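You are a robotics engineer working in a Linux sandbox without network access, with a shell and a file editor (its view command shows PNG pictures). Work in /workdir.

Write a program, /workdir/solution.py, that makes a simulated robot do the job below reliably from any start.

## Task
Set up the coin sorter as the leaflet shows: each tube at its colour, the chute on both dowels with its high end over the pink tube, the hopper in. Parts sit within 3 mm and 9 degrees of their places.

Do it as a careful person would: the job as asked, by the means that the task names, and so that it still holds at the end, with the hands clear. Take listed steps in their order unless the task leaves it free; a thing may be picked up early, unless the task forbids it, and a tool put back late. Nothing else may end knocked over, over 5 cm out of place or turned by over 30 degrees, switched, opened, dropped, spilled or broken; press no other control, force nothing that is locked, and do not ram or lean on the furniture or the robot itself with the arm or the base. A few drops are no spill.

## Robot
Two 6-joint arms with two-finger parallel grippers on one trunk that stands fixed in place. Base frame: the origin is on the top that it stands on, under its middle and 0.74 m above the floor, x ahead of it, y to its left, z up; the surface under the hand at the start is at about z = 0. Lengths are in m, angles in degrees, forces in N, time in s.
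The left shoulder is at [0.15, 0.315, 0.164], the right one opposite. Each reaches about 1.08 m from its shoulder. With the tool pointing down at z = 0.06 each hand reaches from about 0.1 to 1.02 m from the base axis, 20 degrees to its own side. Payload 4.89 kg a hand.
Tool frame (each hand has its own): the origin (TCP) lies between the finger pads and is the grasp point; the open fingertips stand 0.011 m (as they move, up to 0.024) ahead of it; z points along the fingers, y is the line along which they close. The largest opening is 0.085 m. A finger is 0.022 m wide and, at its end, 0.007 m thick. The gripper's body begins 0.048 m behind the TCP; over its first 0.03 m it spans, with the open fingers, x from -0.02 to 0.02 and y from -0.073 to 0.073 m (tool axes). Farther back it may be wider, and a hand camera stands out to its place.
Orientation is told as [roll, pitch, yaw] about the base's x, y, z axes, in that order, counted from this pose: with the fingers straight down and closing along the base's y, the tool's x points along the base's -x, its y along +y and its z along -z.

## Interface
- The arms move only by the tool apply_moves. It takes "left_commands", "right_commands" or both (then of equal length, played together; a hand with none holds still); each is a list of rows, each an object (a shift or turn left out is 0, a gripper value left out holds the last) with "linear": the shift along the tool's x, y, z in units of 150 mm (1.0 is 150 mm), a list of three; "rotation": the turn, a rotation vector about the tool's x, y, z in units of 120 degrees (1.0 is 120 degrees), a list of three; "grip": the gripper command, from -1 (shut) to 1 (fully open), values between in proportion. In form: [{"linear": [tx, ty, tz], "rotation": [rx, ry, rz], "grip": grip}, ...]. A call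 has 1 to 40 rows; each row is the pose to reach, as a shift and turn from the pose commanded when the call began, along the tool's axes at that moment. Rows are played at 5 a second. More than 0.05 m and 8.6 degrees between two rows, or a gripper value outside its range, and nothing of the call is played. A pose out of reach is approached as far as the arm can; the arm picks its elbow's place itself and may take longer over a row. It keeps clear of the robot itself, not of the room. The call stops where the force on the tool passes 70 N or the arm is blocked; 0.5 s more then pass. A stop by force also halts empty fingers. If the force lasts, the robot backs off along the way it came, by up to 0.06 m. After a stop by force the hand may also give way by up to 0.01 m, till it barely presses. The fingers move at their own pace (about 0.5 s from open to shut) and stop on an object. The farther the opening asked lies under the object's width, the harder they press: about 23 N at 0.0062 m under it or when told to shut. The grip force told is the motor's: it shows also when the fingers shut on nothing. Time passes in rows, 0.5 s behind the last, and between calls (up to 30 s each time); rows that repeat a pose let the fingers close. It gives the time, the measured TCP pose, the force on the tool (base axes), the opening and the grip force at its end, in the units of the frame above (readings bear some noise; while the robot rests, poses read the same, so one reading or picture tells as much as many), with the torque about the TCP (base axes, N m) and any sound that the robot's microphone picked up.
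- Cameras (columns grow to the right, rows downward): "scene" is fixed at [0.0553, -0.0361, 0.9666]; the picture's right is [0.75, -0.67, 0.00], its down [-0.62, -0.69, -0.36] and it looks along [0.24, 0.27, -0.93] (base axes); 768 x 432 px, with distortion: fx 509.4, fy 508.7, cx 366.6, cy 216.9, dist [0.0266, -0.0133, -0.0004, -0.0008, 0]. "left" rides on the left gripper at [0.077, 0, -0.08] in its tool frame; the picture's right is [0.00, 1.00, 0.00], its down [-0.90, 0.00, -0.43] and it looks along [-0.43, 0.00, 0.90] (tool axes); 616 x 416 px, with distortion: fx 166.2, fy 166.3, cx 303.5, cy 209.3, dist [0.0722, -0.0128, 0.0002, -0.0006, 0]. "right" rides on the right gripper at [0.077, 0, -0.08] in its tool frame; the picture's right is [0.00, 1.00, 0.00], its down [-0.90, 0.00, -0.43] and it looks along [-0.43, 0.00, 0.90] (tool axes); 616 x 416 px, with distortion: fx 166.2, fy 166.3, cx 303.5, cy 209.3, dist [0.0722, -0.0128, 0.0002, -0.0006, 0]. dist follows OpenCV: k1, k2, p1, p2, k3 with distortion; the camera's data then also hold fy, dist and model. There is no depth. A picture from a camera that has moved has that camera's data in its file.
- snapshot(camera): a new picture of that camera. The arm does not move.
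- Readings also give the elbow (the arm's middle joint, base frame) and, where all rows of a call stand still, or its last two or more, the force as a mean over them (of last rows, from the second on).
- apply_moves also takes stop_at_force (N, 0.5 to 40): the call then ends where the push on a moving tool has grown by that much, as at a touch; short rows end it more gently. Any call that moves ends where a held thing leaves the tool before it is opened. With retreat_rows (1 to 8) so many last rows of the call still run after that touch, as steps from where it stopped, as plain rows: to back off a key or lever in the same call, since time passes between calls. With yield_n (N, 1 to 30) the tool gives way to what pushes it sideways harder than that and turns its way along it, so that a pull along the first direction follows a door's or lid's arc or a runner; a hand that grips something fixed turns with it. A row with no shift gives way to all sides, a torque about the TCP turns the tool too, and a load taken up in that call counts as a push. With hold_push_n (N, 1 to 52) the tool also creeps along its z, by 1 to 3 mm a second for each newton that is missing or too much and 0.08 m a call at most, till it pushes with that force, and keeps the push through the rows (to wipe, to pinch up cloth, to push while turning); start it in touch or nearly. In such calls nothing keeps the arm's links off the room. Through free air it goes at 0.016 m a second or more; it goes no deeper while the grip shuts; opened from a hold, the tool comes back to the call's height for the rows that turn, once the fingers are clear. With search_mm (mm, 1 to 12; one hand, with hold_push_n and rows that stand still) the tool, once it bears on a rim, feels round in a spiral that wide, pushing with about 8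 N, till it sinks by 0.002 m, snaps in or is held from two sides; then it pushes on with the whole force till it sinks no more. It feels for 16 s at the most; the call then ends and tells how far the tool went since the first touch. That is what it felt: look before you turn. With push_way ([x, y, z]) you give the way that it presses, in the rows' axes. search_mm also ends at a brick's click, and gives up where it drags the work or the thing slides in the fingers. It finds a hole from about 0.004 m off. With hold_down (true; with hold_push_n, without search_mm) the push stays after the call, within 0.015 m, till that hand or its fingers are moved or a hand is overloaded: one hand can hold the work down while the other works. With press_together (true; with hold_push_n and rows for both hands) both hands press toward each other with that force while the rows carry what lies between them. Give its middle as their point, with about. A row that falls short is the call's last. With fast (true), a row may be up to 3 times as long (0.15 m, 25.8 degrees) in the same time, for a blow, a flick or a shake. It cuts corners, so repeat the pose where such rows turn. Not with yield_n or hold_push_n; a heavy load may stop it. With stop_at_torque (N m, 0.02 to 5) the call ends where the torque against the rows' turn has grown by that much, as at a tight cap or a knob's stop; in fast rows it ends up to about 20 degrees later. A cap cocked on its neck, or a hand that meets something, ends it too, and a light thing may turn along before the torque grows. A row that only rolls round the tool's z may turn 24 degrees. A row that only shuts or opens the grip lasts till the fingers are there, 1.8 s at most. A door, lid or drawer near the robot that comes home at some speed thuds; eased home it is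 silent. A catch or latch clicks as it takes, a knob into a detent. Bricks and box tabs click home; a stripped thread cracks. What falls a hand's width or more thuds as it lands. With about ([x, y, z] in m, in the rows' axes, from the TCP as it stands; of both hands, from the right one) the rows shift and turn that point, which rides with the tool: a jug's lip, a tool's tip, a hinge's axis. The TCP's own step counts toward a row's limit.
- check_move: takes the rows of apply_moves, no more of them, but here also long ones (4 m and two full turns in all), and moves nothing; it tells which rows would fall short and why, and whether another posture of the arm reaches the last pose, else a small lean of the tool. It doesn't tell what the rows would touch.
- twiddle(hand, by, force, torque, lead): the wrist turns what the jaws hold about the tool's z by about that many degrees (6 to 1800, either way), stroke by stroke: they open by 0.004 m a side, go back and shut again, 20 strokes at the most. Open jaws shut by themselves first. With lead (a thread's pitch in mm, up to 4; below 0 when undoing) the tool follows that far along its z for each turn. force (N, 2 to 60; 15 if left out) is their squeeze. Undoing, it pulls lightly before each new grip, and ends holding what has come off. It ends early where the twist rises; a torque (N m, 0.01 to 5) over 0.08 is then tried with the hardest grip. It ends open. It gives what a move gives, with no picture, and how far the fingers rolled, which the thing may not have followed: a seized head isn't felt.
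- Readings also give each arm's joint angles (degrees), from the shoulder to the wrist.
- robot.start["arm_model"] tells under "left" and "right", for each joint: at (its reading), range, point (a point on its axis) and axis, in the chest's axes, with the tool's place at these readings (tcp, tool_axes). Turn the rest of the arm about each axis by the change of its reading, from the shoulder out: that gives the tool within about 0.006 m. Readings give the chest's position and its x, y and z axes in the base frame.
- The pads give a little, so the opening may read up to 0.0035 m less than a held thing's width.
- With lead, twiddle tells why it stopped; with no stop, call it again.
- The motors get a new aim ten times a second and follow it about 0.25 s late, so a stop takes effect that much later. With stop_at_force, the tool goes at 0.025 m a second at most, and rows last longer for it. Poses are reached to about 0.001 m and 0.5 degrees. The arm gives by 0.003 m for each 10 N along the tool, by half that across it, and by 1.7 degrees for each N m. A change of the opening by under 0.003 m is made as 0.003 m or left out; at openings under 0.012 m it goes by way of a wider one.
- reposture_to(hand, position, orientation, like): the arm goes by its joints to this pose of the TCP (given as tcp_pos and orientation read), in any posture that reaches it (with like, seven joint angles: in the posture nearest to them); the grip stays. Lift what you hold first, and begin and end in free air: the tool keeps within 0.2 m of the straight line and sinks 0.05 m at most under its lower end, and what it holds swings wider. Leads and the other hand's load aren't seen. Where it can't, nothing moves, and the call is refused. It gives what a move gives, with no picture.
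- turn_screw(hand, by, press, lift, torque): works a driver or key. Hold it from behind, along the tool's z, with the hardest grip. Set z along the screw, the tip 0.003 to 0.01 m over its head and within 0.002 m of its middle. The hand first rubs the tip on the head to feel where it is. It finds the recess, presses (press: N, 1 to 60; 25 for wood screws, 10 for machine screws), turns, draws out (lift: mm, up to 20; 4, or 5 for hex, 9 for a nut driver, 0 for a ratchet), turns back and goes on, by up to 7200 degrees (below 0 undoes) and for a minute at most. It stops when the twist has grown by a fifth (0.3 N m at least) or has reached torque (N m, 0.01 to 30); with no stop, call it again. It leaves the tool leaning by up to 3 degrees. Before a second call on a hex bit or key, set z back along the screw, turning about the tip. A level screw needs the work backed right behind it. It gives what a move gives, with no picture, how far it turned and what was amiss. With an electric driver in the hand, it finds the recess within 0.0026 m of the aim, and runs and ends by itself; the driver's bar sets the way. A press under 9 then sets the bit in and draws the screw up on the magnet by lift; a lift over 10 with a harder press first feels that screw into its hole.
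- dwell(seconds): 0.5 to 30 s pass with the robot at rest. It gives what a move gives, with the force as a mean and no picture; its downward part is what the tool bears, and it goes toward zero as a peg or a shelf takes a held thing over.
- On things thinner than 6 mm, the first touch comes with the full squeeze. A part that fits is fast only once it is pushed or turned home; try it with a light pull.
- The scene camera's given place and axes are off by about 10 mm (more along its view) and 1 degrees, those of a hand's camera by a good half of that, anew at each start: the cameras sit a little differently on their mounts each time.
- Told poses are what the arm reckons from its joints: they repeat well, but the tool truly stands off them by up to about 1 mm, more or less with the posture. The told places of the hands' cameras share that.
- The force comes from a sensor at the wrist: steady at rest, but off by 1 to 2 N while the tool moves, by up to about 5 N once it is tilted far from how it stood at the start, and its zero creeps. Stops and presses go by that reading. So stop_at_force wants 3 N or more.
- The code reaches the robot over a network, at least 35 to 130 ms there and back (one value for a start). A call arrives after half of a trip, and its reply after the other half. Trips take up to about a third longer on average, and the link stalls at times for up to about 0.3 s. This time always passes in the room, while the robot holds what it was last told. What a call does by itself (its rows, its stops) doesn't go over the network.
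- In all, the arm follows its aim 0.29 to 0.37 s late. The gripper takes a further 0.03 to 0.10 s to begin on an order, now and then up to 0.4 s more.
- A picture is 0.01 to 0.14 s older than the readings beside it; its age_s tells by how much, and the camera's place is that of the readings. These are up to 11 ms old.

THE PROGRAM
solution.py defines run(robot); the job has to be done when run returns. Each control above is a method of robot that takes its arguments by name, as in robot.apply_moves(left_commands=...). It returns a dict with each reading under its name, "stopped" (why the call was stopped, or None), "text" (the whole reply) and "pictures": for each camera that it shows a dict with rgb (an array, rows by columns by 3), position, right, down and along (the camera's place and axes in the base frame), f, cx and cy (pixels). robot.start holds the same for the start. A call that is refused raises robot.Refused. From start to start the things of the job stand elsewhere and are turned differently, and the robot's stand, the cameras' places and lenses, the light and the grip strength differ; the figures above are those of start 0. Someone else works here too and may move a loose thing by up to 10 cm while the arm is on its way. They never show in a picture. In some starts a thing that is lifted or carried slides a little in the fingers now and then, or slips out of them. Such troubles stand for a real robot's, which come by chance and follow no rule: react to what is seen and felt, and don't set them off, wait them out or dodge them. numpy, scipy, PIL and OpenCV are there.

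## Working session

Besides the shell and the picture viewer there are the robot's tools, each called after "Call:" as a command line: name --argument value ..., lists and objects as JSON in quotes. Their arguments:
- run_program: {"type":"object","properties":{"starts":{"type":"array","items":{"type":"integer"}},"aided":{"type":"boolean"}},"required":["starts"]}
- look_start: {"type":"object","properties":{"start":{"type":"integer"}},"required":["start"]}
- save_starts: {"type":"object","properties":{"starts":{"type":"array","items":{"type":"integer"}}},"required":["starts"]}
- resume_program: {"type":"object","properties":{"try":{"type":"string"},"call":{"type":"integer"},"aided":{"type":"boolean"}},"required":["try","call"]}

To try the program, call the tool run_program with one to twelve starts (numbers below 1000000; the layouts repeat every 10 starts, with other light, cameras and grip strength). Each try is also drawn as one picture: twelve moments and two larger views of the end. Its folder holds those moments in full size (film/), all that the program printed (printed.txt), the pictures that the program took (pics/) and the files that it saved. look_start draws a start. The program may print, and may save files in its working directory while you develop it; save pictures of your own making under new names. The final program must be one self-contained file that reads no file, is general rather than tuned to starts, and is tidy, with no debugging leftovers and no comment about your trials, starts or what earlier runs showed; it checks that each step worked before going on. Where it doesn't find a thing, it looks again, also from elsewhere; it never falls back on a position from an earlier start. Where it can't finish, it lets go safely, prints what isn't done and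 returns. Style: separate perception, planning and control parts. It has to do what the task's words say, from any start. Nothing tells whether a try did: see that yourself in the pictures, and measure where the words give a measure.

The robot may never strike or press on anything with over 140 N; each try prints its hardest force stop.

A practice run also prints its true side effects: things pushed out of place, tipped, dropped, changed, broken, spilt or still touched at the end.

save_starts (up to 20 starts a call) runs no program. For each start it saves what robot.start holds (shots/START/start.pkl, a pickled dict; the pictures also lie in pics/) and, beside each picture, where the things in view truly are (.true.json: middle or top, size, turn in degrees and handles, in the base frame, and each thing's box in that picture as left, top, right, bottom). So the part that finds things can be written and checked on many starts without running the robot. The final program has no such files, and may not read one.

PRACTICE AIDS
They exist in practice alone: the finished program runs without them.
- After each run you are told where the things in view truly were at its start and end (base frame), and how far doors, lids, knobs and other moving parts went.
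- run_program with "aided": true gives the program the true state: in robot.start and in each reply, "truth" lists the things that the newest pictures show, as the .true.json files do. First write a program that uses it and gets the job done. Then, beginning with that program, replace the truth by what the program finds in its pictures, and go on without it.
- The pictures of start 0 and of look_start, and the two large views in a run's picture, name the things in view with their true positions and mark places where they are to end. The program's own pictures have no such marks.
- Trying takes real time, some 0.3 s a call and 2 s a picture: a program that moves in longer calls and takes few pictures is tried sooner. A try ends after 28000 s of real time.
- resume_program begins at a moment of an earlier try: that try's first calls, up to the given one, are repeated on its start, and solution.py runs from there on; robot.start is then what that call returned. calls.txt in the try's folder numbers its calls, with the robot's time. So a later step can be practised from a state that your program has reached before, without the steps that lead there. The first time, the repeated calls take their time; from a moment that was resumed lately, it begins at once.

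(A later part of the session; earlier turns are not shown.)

Call:
run_program --starts '[110,111,112,113,114,115,116,117,118,119]' --aided false

```text
start 110: the program ran to its end; ended at 481 s after 272 calls; force stops 0; side effects: none; picture: runs/031_start110/film.png
truly, at the start (base frame, m): sorter base middle [0.382, 0.192, 0.051], turned -104.0 degrees; pink coin tube middle [0.245, 0.122, 0.035], turned 95.0 degrees; yellow coin tube middle [0.165, 0.107, 0.03], turned -1.0 degrees; green coin tube middle [0.079, 0.132, 0.03], turned 46.0 degrees; blue coin tube middle [0.147, 0.179, 0.03], turned 100.0 degrees; purple coin tube middle [0.241, 0.176, 0.035], turned 95.0 degrees; coin chute middle [0.292, 0.414, 0.046], turned 176.0 degrees; bottle-top hopper middle [0.266, -0.107, 0.028], turned 90.0 degrees; coin sorter leaflet middle [0.588, 0.13, 0.133], turned -94.0 degrees; pink plug middle [0.352, -0.152, 0.006], turned -90.0 degrees; tube holder middle [0.245, 0.122, 0.007], turned -85.0 degrees; pink plug middle [0.352, -0.248, 0.006], turned -90.0 degrees; pink lead middle [0.249, -0.2, 0.003]
truly, at the end (base frame, m): sorter base middle [0.382, 0.192, 0.051], turned -104.0 degrees; pink coin tube middle [0.396, 0.242, 0.048], turned 120.0 degrees; yellow coin tube middle [0.387, 0.207, 0.048], turned 29.0 degrees; green coin tube middle [0.377, 0.172, 0.048], turned 89.0 degrees; blue coin tube middle [0.368, 0.137, 0.048], turned 114.0 degrees; purple coin tube middle [0.36, 0.102, 0.048], turned 94.0 degrees; coin chute middle [0.382, 0.191, 0.13], turned -104.0 degrees; bottle-top hopper middle [0.404, 0.28, 0.191], turned 112.0 degrees
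The coin sorter is set up.

start 111: the program ran to its end; ended at 571 s after 301 calls; force stops 0; side effects: none; picture: runs/031_start111/film.png
truly, at the start (base frame, m): sorter base middle [0.348, 0.202, 0.051], turned -93.0 degrees; pink coin tube middle [0.137, 0.108, 0.03], turned 63.0 degrees; yellow coin tube middle [0.241, -0.018, 0.03], turned 115.0 degrees; green coin tube middle [0.153, 0.297, 0.03], turned -112.0 degrees; blue coin tube middle [0.062, 0.212, 0.03], turned 63.0 degrees; purple coin tube middle [0.127, 0.225, 0.03], turned 142.0 degrees; coin chute middle [0.334, 0.444, 0.046], turned 174.0 degrees; bottle-top hopper middle [0.356, -0.019, 0.028], turned 54.0 degrees; coin sorter leaflet middle [0.563, 0.086, 0.133], turned -95.0 degrees; pink plug middle [0.352, -0.152, 0.006], turned -90.0 degrees
truly, at the end (base frame, m): sorter base middle [0.353, 0.196, 0.051], turned -94.0 degrees; pink coin tube middle [0.356, 0.247, 0.048], turned 44.0 degrees; yellow coin tube middle [0.354, 0.211, 0.048], turned 133.0 degrees; green coin tube middle [0.351, 0.176, 0.048], turned 157.0 degrees; blue coin tube middle [0.349, 0.14, 0.048], turned 40.0 degrees; purple coin tube middle [0.346, 0.104, 0.048], turned 14.0 degrees; coin chute middle [0.353, 0.196, 0.13], turned -94.0 degrees; bottle-top hopper middle [0.36, 0.288, 0.191], turned 78.0 degrees
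The coin sorter is set up.

start 112: the program ran to its end; ended at 563 s after 296 calls; force stops 0; side effects: none; picture: runs/031_start112/film.png
truly, at the start (base frame, m): sorter base middle [0.365, 0.194, 0.051], turned -72.0 degrees; yellow coin tube middle [0.213, 0.003, 0.03], turned -24.0 degrees; green coin tube middle [0.227, 0.34, 0.03], turned -2.0 degrees; blue coin tube middle [0.127, 0.076, 0.03], turned -156.0 degrees; purple coin tube middle [0.157, 0.223, 0.03], turned -88.0 degrees; coin chute middle [0.303, 0.463, 0.046], turned 149.0 degrees; bottle-top hopper middle [0.263, -0.064, 0.028], turned -18.0 degrees; coin sorter leaflet middle [0.595, 0.154, 0.133], turned -85.0 degrees; pink plug middle [0.352, -0.152, 0.006], turned -90.0 degrees; tube holder middle [0.208, 0.19, 0.007], turned -90.0 degrees; pink lead middle [0.249, -0.2, 0.003]; pink plug middle [0.352, -0.248, 0.006], turned -90.0 degrees
truly, at the end (base frame, m): sorter base middle [0.365, 0.194, 0.051], turned -72.0 degrees; pink coin tube middle [0.35, 0.243, 0.048], turned 63.0 degrees; yellow coin tube middle [0.361, 0.209, 0.048], turned -30.0 degrees; green coin tube middle [0.371, 0.175, 0.048], turned -23.0 degrees; blue coin tube middle [0.382, 0.141, 0.048], turned 134.0 degrees; purple coin tube middle [0.393, 0.107, 0.048], turned -87.0 degrees; coin chute middle [0.365, 0.194, 0.13], turned -73.0 degrees; bottle-top hopper middle [0.338, 0.282, 0.191], turned 33.0 degrees
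Trouble: the purple tube slipped out of the fingers.
The coin sorter is set up.

start 113: the program ran to its end; ended at 649 s after 348 calls; force stops 0; side effects: none; picture: runs/031_start113/film.png
truly, at the start (base frame, m): sorter base middle [0.342, 0.168, 0.051], turned 97.0 degrees; pink coin tube middle [0.201, 0.178, 0.035], turned 92.0 degrees; yellow coin tube middle [0.128, 0.149, 0.03], turned -104.0 degrees; green coin tube middle [0.233, 0.338, 0.03], turned -34.0 degrees; blue coin tube middle [0.072, 0.178, 0.03], turned 43.0 degrees; purple coin tube middle [0.16, 0.224, 0.03], turned 87.0 degrees; coin chute middle [0.442, 0.41, 0.046], turned 173.0 degrees; bottle-top hopper middle [0.248, -0.086, 0.028], turned -64.0 degrees; coin sorter leaflet middle [0.594, 0.137, 0.133], turned -88.0 degrees; pink plug middle [0.352, -0.152, 0.006], turned -90.0 degrees; tube holder middle [0.201, 0.178, 0.007], turned -88.0 degrees
truly, at the end (base frame, m): sorter base middle [0.328, 0.095, 0.051], turned 96.0 degrees; yellow coin tube middle [0.329, 0.08, 0.048], turned -72.0 degrees; green coin tube middle [0.325, 0.116, 0.048], turned 127.0 degrees; blue coin tube middle [0.322, 0.151, 0.048], turned 21.0 degrees; purple coin tube middle [0.317, 0.186, 0.048], turned 69.0 degrees; coin chute middle [0.328, 0.095, 0.13], turned 97.0 degrees; bottle-top hopper middle [0.338, 0.004, 0.191], turned -53.0 degrees
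Trouble: the green tube slipped out of the fingers.
The coin sorter is set up.

start 114: the program ran to its end; ended at 499 s after 277 calls; force stops 0; side effects: none; picture: runs/031_start114/film.png
truly, at the start (base frame, m): sorter base middle [0.361, 0.271, 0.051], turned 105.0 degrees; pink coin tube middle [0.244, 0.233, 0.03], turned 37.0 degrees; yellow coin tube middle [0.227, 0.056, 0.03], turned 179.0 degrees; green coin tube middle [0.187, 0.476, 0.03], turned 84.0 degrees; blue coin tube middle [0.17, 0.181, 0.03], turned -54.0 degrees; purple coin tube middle [0.141, 0.283, 0.03], turned -43.0 degrees; coin chute middle [0.366, 0.493, 0.046], turned -2.0 degrees; bottle-top hopper middle [0.121, 0.048, 0.028], turned -160.0 degrees; coin sorter leaflet middle [0.567, 0.147, 0.133], turned -88.0 degrees; pink plug middle [0.352, -0.102, 0.006], turned -90.0 degrees; pink lead middle [0.249, -0.15, 0.003]; tube holder middle [0.208, 0.24, 0.007], turned -90.0 degrees; pink plug middle [0.352, -0.198, 0.006], turned -90.0 degrees; yellow plug middle [0.352, -0.242, 0.006], turned -90.0 degrees
truly, at the end (base frame, m): sorter base middle [0.361, 0.271, 0.051], turned 105.0 degrees; pink coin tube middle [0.375, 0.222, 0.048], turned 20.0 degrees; yellow coin tube middle [0.365, 0.256, 0.048], turned 177.0 degrees; green coin tube middle [0.356, 0.291, 0.048], turned 36.0 degrees; blue coin tube middle [0.346, 0.326, 0.048], turned -63.0 degrees; purple coin tube middle [0.337, 0.361, 0.048], turned -54.0 degrees; coin chute middle [0.361, 0.271, 0.13], turned 105.0 degrees; bottle-top hopper middle [0.386, 0.182, 0.191], turned -92.0 degrees
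The coin sorter is set up.

start 115: the program ran to its end; ended at 510 s after 282 calls; force stops 0; side effects: none; picture: runs/031_start115/film.png
truly, at the start (base frame, m): sorter base middle [0.352, 0.146, 0.051], turned 98.0 degrees; pink coin tube middle [0.228, 0.183, 0.035], turned 86.0 degrees; yellow coin tube middle [0.051, 0.13, 0.03], turned -82.0 degrees; green coin tube middle [0.265, 0.397, 0.03], turned -77.0 degrees; purple coin tube middle [0.149, 0.292, 0.03], turned -7.0 degrees; coin chute middle [0.298, 0.455, 0.046], turned 0.0 degrees; bottle-top hopper middle [0.263, -0.062, 0.028], turned -118.0 degrees; coin sorter leaflet middle [0.574, 0.096, 0.133], turned -85.0 degrees; tube holder middle [0.228, 0.183, 0.007], turned -94.0 degrees; pink plug middle [0.352, -0.152, 0.006], turned -90.0 degrees; pink plug middle [0.352, -0.248, 0.006], turned -90.0 degrees
truly, at the end (base frame, m): sorter base middle [0.352, 0.146, 0.051], turned 98.0 degrees; pink coin tube middle [0.36, 0.095, 0.048], turned 83.0 degrees; yellow coin tube middle [0.355, 0.13, 0.048], turned -43.0 degrees; green coin tube middle [0.349, 0.166, 0.048], turned -68.0 degrees; blue coin tube middle [0.344, 0.201, 0.048], turned -137.0 degrees; purple coin tube middle [0.338, 0.237, 0.048], turned 1.0 degrees; coin chute middle [0.352, 0.146, 0.13], turned 99.0 degrees; bottle-top hopper middle [0.366, 0.055, 0.191], turned -94.0 degrees
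The coin sorter is set up.

start 116: the program ran to its end; ended at 455 s after 246 calls; force stops 0; side effects: none; picture: runs/031_start116/film.png
truly, at the start (base frame, m): sorter base middle [0.376, 0.48, 0.051], turned -94.0 degrees; pink coin tube middle [0.208, 0.595, 0.03], turned 100.0 degrees; yellow coin tube middle [0.182, 0.384, 0.03], turned -18.0 degrees; green coin tube middle [0.256, 0.54, 0.035], turned 92.0 degrees; blue coin tube middle [0.262, 0.378, 0.035], turned 92.0 degrees; purple coin tube middle [0.143, 0.608, 0.03], turned 106.0 degrees; coin chute middle [0.386, 0.727, 0.046], turned 176.0 degrees; bottle-top hopper middle [0.077, 0.24, 0.028], turned -76.0 degrees; pink plug middle [0.352, 0.052, 0.006], turned -90.0 degrees; yellow plug middle [0.352, 0.008, 0.006], turned -90.0 degrees; pink plug middle [0.352, 0.148, 0.006], turned -90.0 degrees; yellow plug middle [0.352, -0.088, 0.006], turned -90.0 degrees; pink lead middle [0.249, 0.1, 0.003]; yellow lead middle [0.248, -0.04, 0.003]
truly, at the end (base frame, m): sorter base middle [0.376, 0.48, 0.051], turned -94.0 degrees; pink coin tube middle [0.381, 0.532, 0.048], turned 50.0 degrees; yellow coin tube middle [0.378, 0.496, 0.048], turned 107.0 degrees; green coin tube middle [0.375, 0.46, 0.048], turned 54.0 degrees; blue coin tube middle [0.372, 0.424, 0.048], turned 18.0 degrees; purple coin tube middle [0.37, 0.389, 0.048], turned 62.0 degrees; coin chute middle [0.377, 0.481, 0.13], turned -94.0 degrees; bottle-top hopper middle [0.384, 0.573, 0.191], turned -81.0 degrees
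The coin sorter is set up.

start 117: the program ran to its end; ended at 528 s after 295 calls; force stops 0; side effects: none; picture: runs/031_start117/film.png
truly, at the start (base frame, m): sorter base middle [0.355, 0.182, 0.051], turned -99.0 degrees; pink coin tube middle [0.234, 0.231, 0.03], turned 24.0 degrees; yellow coin tube middle [0.195, 0.045, 0.03], turned -37.0 degrees; green coin tube middle [0.233, 0.449, 0.03], turned 38.0 degrees; blue coin tube middle [0.082, 0.199, 0.03], turned 155.0 degrees; purple coin tube middle [0.119, 0.252, 0.03], turned -5.0 degrees; coin chute middle [0.377, 0.502, 0.046], turned 104.0 degrees; bottle-top hopper middle [0.332, -0.076, 0.028], turned 58.0 degrees; coin sorter leaflet middle [0.566, 0.222, 0.133], turned -93.0 degrees; pink plug middle [0.352, -0.152, 0.006], turned -90.0 degrees; tube holder middle [0.196, 0.232, 0.007], turned -89.0 degrees; pink lead middle [0.249, -0.2, 0.003]; pink plug middle [0.352, -0.248, 0.006], turned -90.0 degrees
truly, at the end (base frame, m): sorter base middle [0.355, 0.182, 0.051], turned -99.0 degrees; yellow coin tube middle [0.358, 0.197, 0.048], turned -46.0 degrees; green coin tube middle [0.351, 0.162, 0.048], turned 17.0 degrees; blue coin tube middle [0.346, 0.127, 0.048], turned 120.0 degrees; purple coin tube middle [0.34, 0.091, 0.048], turned -133.0 degrees; coin chute middle [0.355, 0.182, 0.13], turned -99.0 degrees; bottle-top hopper middle [0.37, 0.273, 0.191], turned 109.0 degrees
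The coin sorter is set up.

start 118: the program ran to its end; ended at 512 s after 286 calls; force stops 0; side effects: none; picture: runs/031_start118/film.png
truly, at the start (base frame, m): sorter base middle [0.336, 0.214, 0.051], turned -92.0 degrees; pink coin tube middle [0.082, 0.197, 0.03], turned 98.0 degrees; yellow coin tube middle [0.149, -0.004, 0.03], turned -125.0 degrees; green coin tube middle [0.124, 0.258, 0.03], turned 106.0 degrees; blue coin tube middle [0.123, 0.13, 0.03], turned -86.0 degrees; purple coin tube middle [0.215, 0.237, 0.035], turned 91.0 degrees; coin chute middle [0.306, 0.433, 0.046], turned -178.0 degrees; bottle-top hopper middle [0.294, -0.058, 0.028], turned -178.0 degrees; coin sorter leaflet middle [0.525, 0.142, 0.133], turned -87.0 degrees; pink plug middle [0.352, -0.152, 0.006], turned -90.0 degrees; tube holder middle [0.215, 0.183, 0.007], turned -89.0 degrees; pink plug middle [0.352, -0.248, 0.006], turned -90.0 degrees; pink lead middle [0.249, -0.2, 0.003]
truly, at the end (base frame, m): sorter base middle [0.336, 0.215, 0.051], turned -92.0 degrees; pink coin tube middle [0.338, 0.267, 0.048], turned 73.0 degrees; yellow coin tube middle [0.336, 0.23, 0.048], turned 166.0 degrees; green coin tube middle [0.336, 0.194, 0.048], turned -4.0 degrees; blue coin tube middle [0.335, 0.158, 0.048], turned -99.0 degrees; purple coin tube middle [0.333, 0.123, 0.048], turned 75.0 degrees; coin chute middle [0.337, 0.215, 0.13], turned -92.0 degrees; bottle-top hopper middle [0.339, 0.307, 0.191], turned -126.0 degrees
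The coin sorter is set up.

start 119: the program ran to its end; ended at 512 s after 279 calls; force stops 0; side effects: none; picture: runs/031_start119/film.png
truly, at the start (base frame, m): sorter base middle [0.372, 0.108, 0.051], turned -103.0 degrees; yellow coin tube middle [0.259, -0.017, 0.03], turned 163.0 degrees; green coin tube middle [0.066, 0.212, 0.03], turned -175.0 degrees; blue coin tube middle [0.266, 0.246, 0.03], turned 178.0 degrees; purple coin tube middle [0.208, 0.244, 0.035], turned 90.0 degrees; coin chute middle [0.372, 0.501, 0.046], turned 99.0 degrees; bottle-top hopper middle [0.164, -0.051, 0.028], turned -107.0 degrees; coin sorter leaflet middle [0.586, 0.24, 0.133], turned -87.0 degrees; pink plug middle [0.352, -0.152, 0.006], turned -90.0 degrees; pink plug middle [0.352, -0.248, 0.006], turned -90.0 degrees; tube holder middle [0.208, 0.19, 0.007], turned -90.0 degrees; pink lead middle [0.249, -0.2, 0.003]; yellow plug middle [0.352, -0.292, 0.006], turned -90.0 degrees
truly, at the end (base frame, m): sorter base middle [0.372, 0.108, 0.051], turned -103.0 degrees; pink coin tube middle [0.384, 0.158, 0.048], turned 91.0 degrees; yellow coin tube middle [0.376, 0.123, 0.048], turned 68.0 degrees; green coin tube middle [0.368, 0.088, 0.048], turned 155.0 degrees; blue coin tube middle [0.36, 0.054, 0.048], turned 153.0 degrees; purple coin tube middle [0.352, 0.018, 0.048], turned 13.0 degrees; coin chute middle [0.373, 0.108, 0.13], turned -103.0 degrees; bottle-top hopper middle [0.394, 0.198, 0.191], turned -58.0 degrees
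The coin sorter is set up.
```

```bash
cd /workdir && python - <<'E'
import numpy as np
D={110:((.382,.192,-104),[(.396,.242),(.387,.207),(.377,.172),(.368,.137),(.36,.102)],(.382,.191,-104),(.404,.28)),
111:((.353,.196,-94),[(.356,.247),(.354,.211),(.351,.176),(.349,.14),(.346,.104)],(.353,.196,-94),(.36,.288)),
112:((.365,.194,-72),[(.35,.243),(.361,.209),(.371,.175),(.382,.141),(.393,.107)],(.365,.194,-73),(.338,.282)),
113:((.328,.095,96),[None,(.329,.08),(.325,.116),(.322,.151),(.317,.186)],(.328,.095,97),(.338,.004)),
114:((.361,.271,105),[(.375,.222),(.365,.256),(.356,.291),(.346,.326),(.337,.361)],(.361,.271,105),(.386,.182)),
115:((.352,.146,98),[(.36,.095),(.355,.13),(.349,.166),(.344,.201),(.338,.237)],(.352,.146,99),(.366,.055)),
116:((.376,.48,-94),[(.381,.532),(.378,.496),(.375,.46),(.372,.424),(.37,.389)],(.377,.481,-94),(.384,.573)),
117:((.355,.182,-99),[None,(.358,.197),(.351,.162),(.346,.127),(.34,.091)],(.355,.182,-99),(.37,.273)),
118:((.336,.215,-92),[(.338,.267),(.336,.23),(.336,.194),(.335,.158),(.333,.123)],(.337,.215,-92),(.339,.307)),
119:((.372,.108,-103),[(.384,.158),(.376,.123),(.368,.088),(.36,.054),(.352,.018)],(.373,.108,-103),(.394,.198))}
for s,(b,t,c,h) in D.items():
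    a=np.radians(b[2]); u=np.array([np.cos(a),np.sin(a)]); B=np.array(b[:2])
    e=lambda p,x: None if p is None else round(1000*float(np.linalg.norm(np.array(p)-B-x*u)),1)
    print(s,[e(p,-.052+.036*i) for i,p in enumerate(t)],'chute',e(c[:2],0),c[2]-b[2],'hopper',e(h,-.092))
E
ls runs/031_start113 runs/031_start113/pics | tail -22; ls runs/031_start117/pics | tail -8; grep -n "hold_push\|search" runs/031_start111/calls.txt | cut -c1-260; head -5 runs/031_start111/calls.txt | cut -c1-250
```

```text
110 [1.5, 1.2, 0.6, 0.8, 0.8] chute 1.0 0 hopper 1.3
111 [1.1, 1.0, 0.6, 0.2, 0.6] chute 0.0 0 hopper 0.6
112 [1.2, 1.0, 0.2, 0.4, 0.7] chute 0.0 -1 hopper 1.5
113 [None, 1.1, 1.4, 0.3, 1.5] chute 0.0 1 hopper 0.6
114 [1.3, 0.5, 0.7, 1.0, 1.2] chute 0.0 0 hopper 1.2
115 [0.9, 0.8, 0.3, 0.5, 1.2] chute 0.0 1 hopper 1.2
116 [1.4, 0.9, 0.4, 0.2, 0.9] chute 1.4 0 hopper 2.0
117 [None, 0.9, 0.9, 0.4, 0.6] chute 0.0 0 hopper 0.6
118 [0.2, 1.1, 1.2, 1.4, 0.2] chute 1.0 0 hopper 0.2
119 [0.7, 0.7, 0.7, 0.8, 0.8] chute 1.0 0 hopper 1.4
350_left.json
350_left.png
355_left.json
355_left.png
360_left.json
360_left.png
363_left.json
363_left.png
367_left.json
367_left.png
370_left.json
370_left.png
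374_left.json
374_left.png
379_left.json
379_left.png
384_left.json
384_left.png
387_left.json
387_left.png
390_left.json
390_left.png
322_left.json
322_left.png
326_left.json
326_left.png
329_left.json
329_left.png
332_left.json
332_left.png
1 0.1 s check_move
2 4.9 s apply_moves
3 9.6 s apply_moves
4 9.8 s check_move
5 13.1 s apply_moves
```

View /workdir/runs/031_start113/film.png

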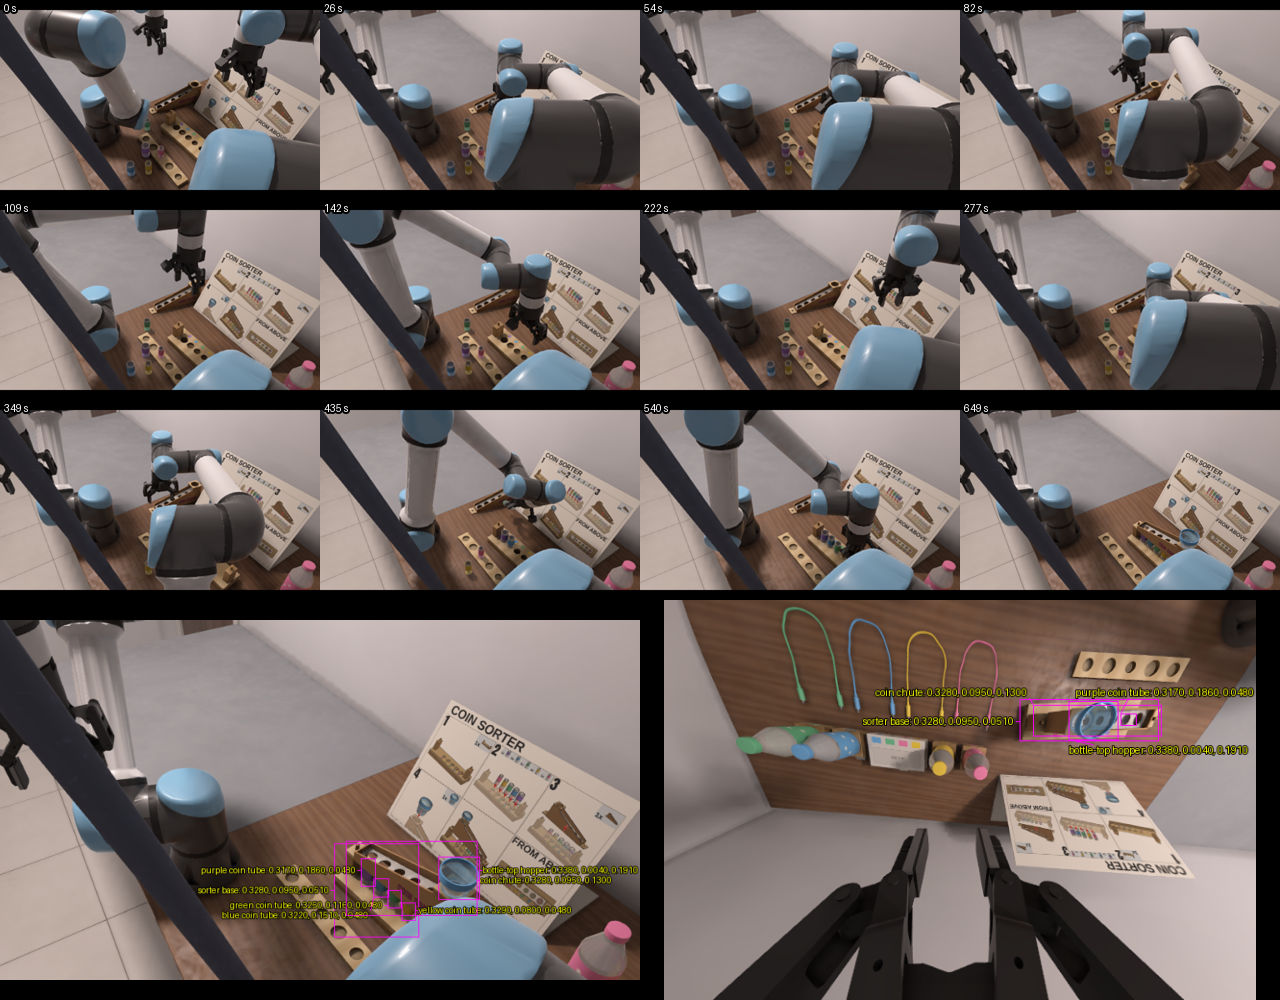

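```bash
cd /workdir && python - <<'E'
import cv2,numpy as np
rows=[]
for s,ks in ((113,(384,387)),(117,(326,329))):
    r=[]
    for k in ks:
        im=cv2.resize(cv2.imread(f'runs/031_start{s}/pics/{k}_left.png'),None,fx=1.5,fy=1.5,interpolation=cv2.INTER_CUBIC)
        cv2.putText(im,f'{s}/{k}',(5,20),0,0.7,(0,255,255),2); r.append(im)
    rows.append(np.hstack(r))
cv2.imwrite('dev/b031.png',np.vstack(rows))
E
awk '{if (p && $2-p>9) print prev " -> " $0; p=$2; prev=$0}' runs/031_start111/calls.txt
```

```text
93 192.6 s snapshot -> 94 222.7 s check_move
195 381.9 s apply_moves -> 196 399.3 s apply_moves
```

View /workdir/dev/b031.png

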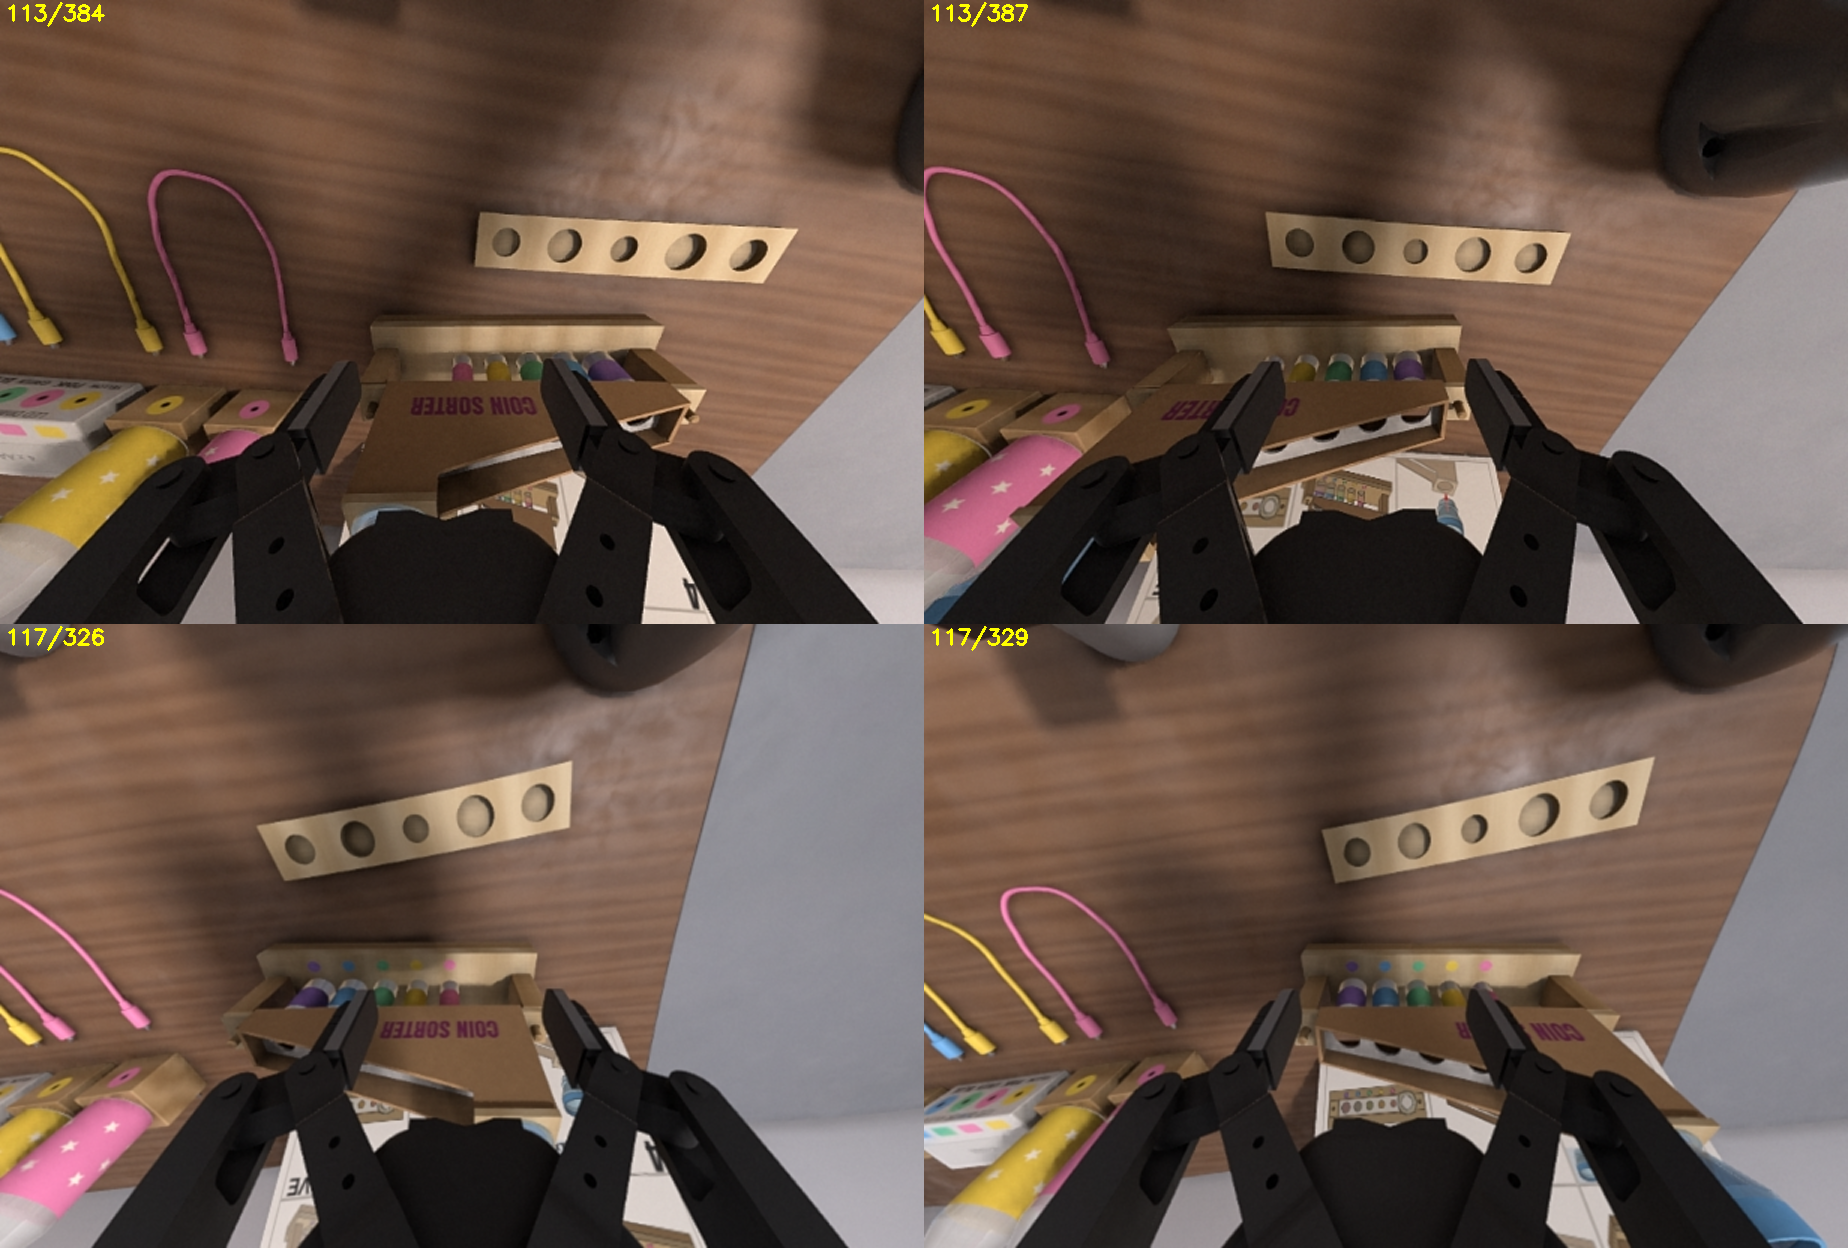

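Call:
run_program --starts '[230,231,232,233,234,235,236,237,238,239]' --aided false

```text
start 230: the program ran to its end; ended at 489 s after 276 calls; force stops 0; side effects: none; picture: runs/032_start230/film.png
truly, at the start (base frame, m): sorter base middle [0.382, 0.192, 0.051], turned -104.0 degrees; pink coin tube middle [0.245, 0.122, 0.035], turned 95.0 degrees; yellow coin tube middle [0.165, 0.107, 0.03], turned -1.0 degrees; green coin tube middle [0.079, 0.132, 0.03], turned 46.0 degrees; blue coin tube middle [0.147, 0.179, 0.03], turned 100.0 degrees; purple coin tube middle [0.241, 0.176, 0.035], turned 95.0 degrees; coin chute middle [0.292, 0.414, 0.046], turned 176.0 degrees; bottle-top hopper middle [0.266, -0.107, 0.028], turned 90.0 degrees; coin sorter leaflet middle [0.588, 0.13, 0.133], turned -94.0 degrees; tube holder middle [0.245, 0.122, 0.007], turned -85.0 degrees; pink plug middle [0.352, -0.152, 0.006], turned -90.0 degrees; pink lead middle [0.249, -0.2, 0.003]
truly, at the end (base frame, m): sorter base middle [0.383, 0.192, 0.051], turned -104.0 degrees; pink coin tube middle [0.395, 0.241, 0.048], turned 129.0 degrees; yellow coin tube middle [0.387, 0.207, 0.048], turned 33.0 degrees; green coin tube middle [0.378, 0.171, 0.048], turned 93.0 degrees; blue coin tube middle [0.369, 0.137, 0.048], turned 114.0 degrees; purple coin tube middle [0.359, 0.102, 0.048], turned 89.0 degrees; coin chute middle [0.383, 0.192, 0.13], turned -104.0 degrees; bottle-top hopper middle [0.406, 0.282, 0.191], turned 103.0 degrees
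The coin sorter is set up.

start 231: the program ran to its end; ended at 698 s after 372 calls; force stops 0; side effects: none; picture: runs/032_start231/film.png
truly, at the start (base frame, m): sorter base middle [0.348, 0.202, 0.051], turned -93.0 degrees; pink coin tube middle [0.137, 0.108, 0.03], turned 63.0 degrees; yellow coin tube middle [0.241, -0.018, 0.03], turned 115.0 degrees; green coin tube middle [0.153, 0.297, 0.03], turned -112.0 degrees; blue coin tube middle [0.062, 0.212, 0.03], turned 63.0 degrees; purple coin tube middle [0.127, 0.225, 0.03], turned 142.0 degrees; coin chute middle [0.334, 0.444, 0.046], turned 174.0 degrees; bottle-top hopper middle [0.356, -0.019, 0.028], turned 54.0 degrees; coin sorter leaflet middle [0.563, 0.086, 0.133], turned -95.0 degrees; tube holder middle [0.208, 0.19, 0.007], turned -90.0 degrees; pink plug middle [0.352, -0.152, 0.006], turned -90.0 degrees; pink lead middle [0.249, -0.2, 0.003]; pink plug middle [0.352, -0.248, 0.006], turned -90.0 degrees
truly, at the end (base frame, m): sorter base middle [0.348, 0.202, 0.051], turned -93.0 degrees; pink coin tube middle [0.351, 0.254, 0.048], turned 114.0 degrees; yellow coin tube middle [0.348, 0.218, 0.048], turned 120.0 degrees; green coin tube middle [0.347, 0.183, 0.048], turned 152.0 degrees; blue coin tube middle [0.345, 0.147, 0.048], turned 34.0 degrees; purple coin tube middle [0.342, 0.11, 0.048], turned 127.0 degrees; coin chute middle [0.348, 0.203, 0.13], turned -93.0 degrees; bottle-top hopper middle [0.354, 0.295, 0.191], turned 94.0 degrees
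Trouble: the pink tube slipped out of the fingers.
Trouble: the pink tube is not between the fingers.
The coin sorter is set up.

start 232: the program ran to its end; ended at 530 s after 281 calls; force stops 0; side effects: none; picture: runs/032_start232/film.png
truly, at the start (base frame, m): sorter base middle [0.365, 0.194, 0.051], turned -72.0 degrees; pink coin tube middle [0.125, 0.161, 0.03], turned 81.0 degrees; yellow coin tube middle [0.213, 0.003, 0.03], turned -24.0 degrees; green coin tube middle [0.227, 0.34, 0.03], turned -2.0 degrees; blue coin tube middle [0.127, 0.076, 0.03], turned -156.0 degrees; purple coin tube middle [0.157, 0.223, 0.03], turned -88.0 degrees; coin chute middle [0.303, 0.463, 0.046], turned 149.0 degrees; bottle-top hopper middle [0.263, -0.064, 0.028], turned -18.0 degrees; coin sorter leaflet middle [0.595, 0.154, 0.133], turned -85.0 degrees; pink plug middle [0.352, -0.152, 0.006], turned -90.0 degrees; tube holder middle [0.208, 0.19, 0.007], turned -90.0 degrees; pink lead middle [0.249, -0.2, 0.003]; pink plug middle [0.352, -0.248, 0.006], turned -90.0 degrees
truly, at the end (base frame, m): sorter base middle [0.365, 0.194, 0.051], turned -72.0 degrees; yellow coin tube middle [0.36, 0.21, 0.048], turned -21.0 degrees; green coin tube middle [0.371, 0.175, 0.048], turned -22.0 degrees; blue coin tube middle [0.382, 0.142, 0.048], turned 133.0 degrees; purple coin tube middle [0.393, 0.106, 0.048], turned -91.0 degrees; coin chute middle [0.365, 0.194, 0.13], turned -73.0 degrees; bottle-top hopper middle [0.338, 0.282, 0.191], turned 30.0 degrees
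The coin sorter is set up.

start 233: the program ran to its end; ended at 510 s after 281 calls; force stops 0; side effects: none; picture: runs/032_start233/film.png
truly, at the start (base frame, m): sorter base middle [0.342, 0.168, 0.051], turned 97.0 degrees; pink coin tube middle [0.201, 0.178, 0.035], turned 92.0 degrees; yellow coin tube middle [0.128, 0.149, 0.03], turned -104.0 degrees; green coin tube middle [0.233, 0.338, 0.03], turned -34.0 degrees; blue coin tube middle [0.072, 0.178, 0.03], turned 43.0 degrees; purple coin tube middle [0.16, 0.224, 0.03], turned 87.0 degrees; coin chute middle [0.442, 0.41, 0.046], turned 173.0 degrees; bottle-top hopper middle [0.248, -0.086, 0.028], turned -64.0 degrees; coin sorter leaflet middle [0.594, 0.137, 0.133], turned -88.0 degrees; pink plug middle [0.352, -0.152, 0.006], turned -90.0 degrees; tube holder middle [0.201, 0.178, 0.007], turned -88.0 degrees; pink lead middle [0.249, -0.2, 0.003]; pink plug middle [0.352, -0.248, 0.006], turned -90.0 degrees
truly, at the end (base frame, m): sorter base middle [0.342, 0.168, 0.051], turned 97.0 degrees; yellow coin tube middle [0.344, 0.152, 0.048], turned -119.0 degrees; green coin tube middle [0.339, 0.188, 0.048], turned -35.0 degrees; blue coin tube middle [0.335, 0.224, 0.048], turned 14.0 degrees; purple coin tube middle [0.331, 0.26, 0.048], turned 82.0 degrees; coin chute middle [0.342, 0.168, 0.13], turned 97.0 degrees; bottle-top hopper middle [0.352, 0.077, 0.191], turned -42.0 degrees
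The coin sorter is set up.

start 234: the program ran to its end; ended at 512 s after 278 calls; force stops 0; side effects: none; picture: runs/032_start234/film.png
truly, at the start (base frame, m): sorter base middle [0.361, 0.271, 0.051], turned 105.0 degrees; pink coin tube middle [0.244, 0.233, 0.03], turned 37.0 degrees; yellow coin tube middle [0.227, 0.056, 0.03], turned 179.0 degrees; green coin tube middle [0.187, 0.476, 0.03], turned 84.0 degrees; blue coin tube middle [0.17, 0.181, 0.03], turned -54.0 degrees; purple coin tube middle [0.141, 0.283, 0.03], turned -43.0 degrees; coin chute middle [0.366, 0.493, 0.046], turned -2.0 degrees; bottle-top hopper middle [0.121, 0.048, 0.028], turned -160.0 degrees; coin sorter leaflet middle [0.567, 0.147, 0.133], turned -88.0 degrees; pink plug middle [0.352, -0.102, 0.006], turned -90.0 degrees; pink plug middle [0.352, -0.198, 0.006], turned -90.0 degrees; pink lead middle [0.249, -0.15, 0.003]; yellow plug middle [0.352, -0.242, 0.006], turned -90.0 degrees; tube holder middle [0.208, 0.24, 0.007], turned -90.0 degrees
truly, at the end (base frame, m): sorter base middle [0.361, 0.272, 0.051], turned 105.0 degrees; pink coin tube middle [0.375, 0.222, 0.048], turned 20.0 degrees; yellow coin tube middle [0.366, 0.256, 0.048], turned 180.0 degrees; green coin tube middle [0.356, 0.291, 0.048], turned 33.0 degrees; blue coin tube middle [0.346, 0.325, 0.048], turned -58.0 degrees; purple coin tube middle [0.337, 0.361, 0.048], turned -59.0 degrees; coin chute middle [0.361, 0.272, 0.13], turned 105.0 degrees; bottle-top hopper middle [0.385, 0.184, 0.191], turned -92.0 degrees
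The coin sorter is set up.

start 235: the program ran to its end; ended at 511 s after 282 calls; force stops 0; side effects: none; picture: runs/032_start235/film.png
truly, at the start (base frame, m): sorter base middle [0.352, 0.146, 0.051], turned 98.0 degrees; pink coin tube middle [0.228, 0.183, 0.035], turned 86.0 degrees; yellow coin tube middle [0.051, 0.13, 0.03], turned -82.0 degrees; green coin tube middle [0.265, 0.397, 0.03], turned -77.0 degrees; blue coin tube middle [0.155, 0.204, 0.03], turned -116.0 degrees; purple coin tube middle [0.149, 0.292, 0.03], turned -7.0 degrees; coin chute middle [0.298, 0.455, 0.046], turned 0.0 degrees; bottle-top hopper middle [0.263, -0.062, 0.028], turned -118.0 degrees; coin sorter leaflet middle [0.574, 0.096, 0.133], turned -85.0 degrees; pink plug middle [0.352, -0.152, 0.006], turned -90.0 degrees; tube holder middle [0.228, 0.183, 0.007], turned -94.0 degrees
truly, at the end (base frame, m): sorter base middle [0.352, 0.146, 0.051], turned 98.0 degrees; pink coin tube middle [0.359, 0.095, 0.048], turned 80.0 degrees; yellow coin tube middle [0.355, 0.13, 0.048], turned -38.0 degrees; green coin tube middle [0.349, 0.166, 0.048], turned -75.0 degrees; blue coin tube middle [0.343, 0.202, 0.048], turned -130.0 degrees; purple coin tube middle [0.339, 0.237, 0.048], turned 2.0 degrees; coin chute middle [0.352, 0.146, 0.13], turned 98.0 degrees; bottle-top hopper middle [0.366, 0.055, 0.191], turned -104.0 degrees
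The coin sorter is set up.

start 236: the program ran to its end; ended at 525 s after 283 calls; force stops 0; side effects: none; picture: runs/032_start236/film.png
truly, at the start (base frame, m): sorter base middle [0.376, 0.48, 0.051], turned -94.0 degrees; pink coin tube middle [0.208, 0.595, 0.03], turned 100.0 degrees; yellow coin tube middle [0.182, 0.384, 0.03], turned -18.0 degrees; green coin tube middle [0.256, 0.54, 0.035], turned 92.0 degrees; blue coin tube middle [0.262, 0.378, 0.035], turned 92.0 degrees; purple coin tube middle [0.143, 0.608, 0.03], turned 106.0 degrees; coin chute middle [0.386, 0.727, 0.046], turned 176.0 degrees; bottle-top hopper middle [0.077, 0.24, 0.028], turned -76.0 degrees; pink plug middle [0.352, 0.052, 0.006], turned -90.0 degrees; yellow plug middle [0.352, 0.008, 0.006], turned -90.0 degrees; pink plug middle [0.352, 0.148, 0.006], turned -90.0 degrees; pink lead middle [0.249, 0.1, 0.003]; yellow plug middle [0.352, -0.088, 0.006], turned -90.0 degrees; yellow lead middle [0.248, -0.04, 0.003]
truly, at the end (base frame, m): sorter base middle [0.376, 0.48, 0.051], turned -94.0 degrees; pink coin tube middle [0.38, 0.532, 0.048], turned 64.0 degrees; yellow coin tube middle [0.378, 0.496, 0.048], turned 116.0 degrees; green coin tube middle [0.375, 0.46, 0.048], turned 55.0 degrees; blue coin tube middle [0.372, 0.424, 0.048], turned 27.0 degrees; purple coin tube middle [0.37, 0.389, 0.048], turned 58.0 degrees; coin chute middle [0.376, 0.481, 0.13], turned -94.0 degrees; bottle-top hopper middle [0.384, 0.572, 0.191], turned 57.0 degrees
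Trouble: the hopper slipped out of the fingers.
The coin sorter is set up.

start 237: the program ran to its end; ended at 536 s after 294 calls; force stops 0; side effects: none; picture: runs/032_start237/film.png
truly, at the start (base frame, m): sorter base middle [0.355, 0.182, 0.051], turned -99.0 degrees; pink coin tube middle [0.234, 0.231, 0.03], turned 24.0 degrees; yellow coin tube middle [0.195, 0.045, 0.03], turned -37.0 degrees; green coin tube middle [0.233, 0.449, 0.03], turned 38.0 degrees; blue coin tube middle [0.082, 0.199, 0.03], turned 155.0 degrees; purple coin tube middle [0.119, 0.252, 0.03], turned -5.0 degrees; coin chute middle [0.377, 0.502, 0.046], turned 104.0 degrees; bottle-top hopper middle [0.332, -0.076, 0.028], turned 58.0 degrees; coin sorter leaflet middle [0.566, 0.222, 0.133], turned -93.0 degrees; pink plug middle [0.352, -0.152, 0.006], turned -90.0 degrees; tube holder middle [0.196, 0.232, 0.007], turned -89.0 degrees; pink plug middle [0.352, -0.248, 0.006], turned -90.0 degrees; pink lead middle [0.249, -0.2, 0.003]
truly, at the end (base frame, m): sorter base middle [0.355, 0.182, 0.051], turned -99.0 degrees; pink coin tube middle [0.363, 0.233, 0.048], turned 11.0 degrees; yellow coin tube middle [0.358, 0.197, 0.048], turned -43.0 degrees; green coin tube middle [0.352, 0.161, 0.048], turned 14.0 degrees; blue coin tube middle [0.346, 0.126, 0.048], turned 131.0 degrees; purple coin tube middle [0.34, 0.091, 0.048], turned -134.0 degrees; coin chute middle [0.355, 0.182, 0.13], turned -99.0 degrees; bottle-top hopper middle [0.37, 0.273, 0.191], turned 109.0 degrees
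The coin sorter is set up.

start 238: the program ran to its end; ended at 548 s after 295 calls; force stops 0; side effects: none; picture: runs/032_start238/film.png
truly, at the start (base frame, m): sorter base middle [0.336, 0.214, 0.051], turned -92.0 degrees; pink coin tube middle [0.082, 0.197, 0.03], turned 98.0 degrees; yellow coin tube middle [0.149, -0.004, 0.03], turned -125.0 degrees; green coin tube middle [0.124, 0.258, 0.03], turned 106.0 degrees; blue coin tube middle [0.123, 0.13, 0.03], turned -86.0 degrees; purple coin tube middle [0.215, 0.237, 0.035], turned 91.0 degrees; coin chute middle [0.306, 0.433, 0.046], turned -178.0 degrees; bottle-top hopper middle [0.294, -0.058, 0.028], turned -178.0 degrees; coin sorter leaflet middle [0.525, 0.142, 0.133], turned -87.0 degrees; pink plug middle [0.352, -0.152, 0.006], turned -90.0 degrees; tube holder middle [0.215, 0.183, 0.007], turned -89.0 degrees; pink lead middle [0.249, -0.2, 0.003]
truly, at the end (base frame, m): sorter base middle [0.336, 0.215, 0.051], turned -92.0 degrees; pink coin tube middle [0.337, 0.266, 0.048], turned 67.0 degrees; yellow coin tube middle [0.337, 0.23, 0.048], turned 165.0 degrees; green coin tube middle [0.335, 0.194, 0.048], turned 2.0 degrees; blue coin tube middle [0.334, 0.158, 0.048], turned -102.0 degrees; purple coin tube middle [0.332, 0.123, 0.048], turned 75.0 degrees; coin chute middle [0.336, 0.215, 0.13], turned -92.0 degrees; bottle-top hopper middle [0.339, 0.306, 0.191], turned -126.0 degrees
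Trouble: the purple tube slipped out of the fingers.
The coin sorter is set up.

start 239: the program ran to its end; ended at 500 s after 282 calls; force stops 0; side effects: none; picture: runs/032_start239/film.png
truly, at the start (base frame, m): sorter base middle [0.372, 0.108, 0.051], turned -103.0 degrees; pink coin tube middle [0.133, 0.281, 0.03], turned -176.0 degrees; yellow coin tube middle [0.259, -0.017, 0.03], turned 163.0 degrees; green coin tube middle [0.066, 0.212, 0.03], turned -175.0 degrees; blue coin tube middle [0.266, 0.246, 0.03], turned 178.0 degrees; purple coin tube middle [0.208, 0.244, 0.035], turned 90.0 degrees; coin chute middle [0.372, 0.501, 0.046], turned 99.0 degrees; bottle-top hopper middle [0.164, -0.051, 0.028], turned -107.0 degrees; coin sorter leaflet middle [0.586, 0.24, 0.133], turned -87.0 degrees; pink plug middle [0.352, -0.152, 0.006], turned -90.0 degrees; tube holder middle [0.208, 0.19, 0.007], turned -90.0 degrees; pink plug middle [0.352, -0.248, 0.006], turned -90.0 degrees; pink lead middle [0.249, -0.2, 0.003]; yellow plug middle [0.352, -0.292, 0.006], turned -90.0 degrees
truly, at the end (base frame, m): sorter base middle [0.372, 0.108, 0.051], turned -103.0 degrees; yellow coin tube middle [0.376, 0.124, 0.048], turned 72.0 degrees; green coin tube middle [0.368, 0.088, 0.048], turned 149.0 degrees; blue coin tube middle [0.36, 0.053, 0.048], turned 155.0 degrees; purple coin tube middle [0.352, 0.018, 0.048], turned 8.0 degrees; coin chute middle [0.373, 0.108, 0.13], turned -103.0 degrees; bottle-top hopper middle [0.393, 0.198, 0.191], turned -57.0 degrees
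The coin sorter is set up.
```

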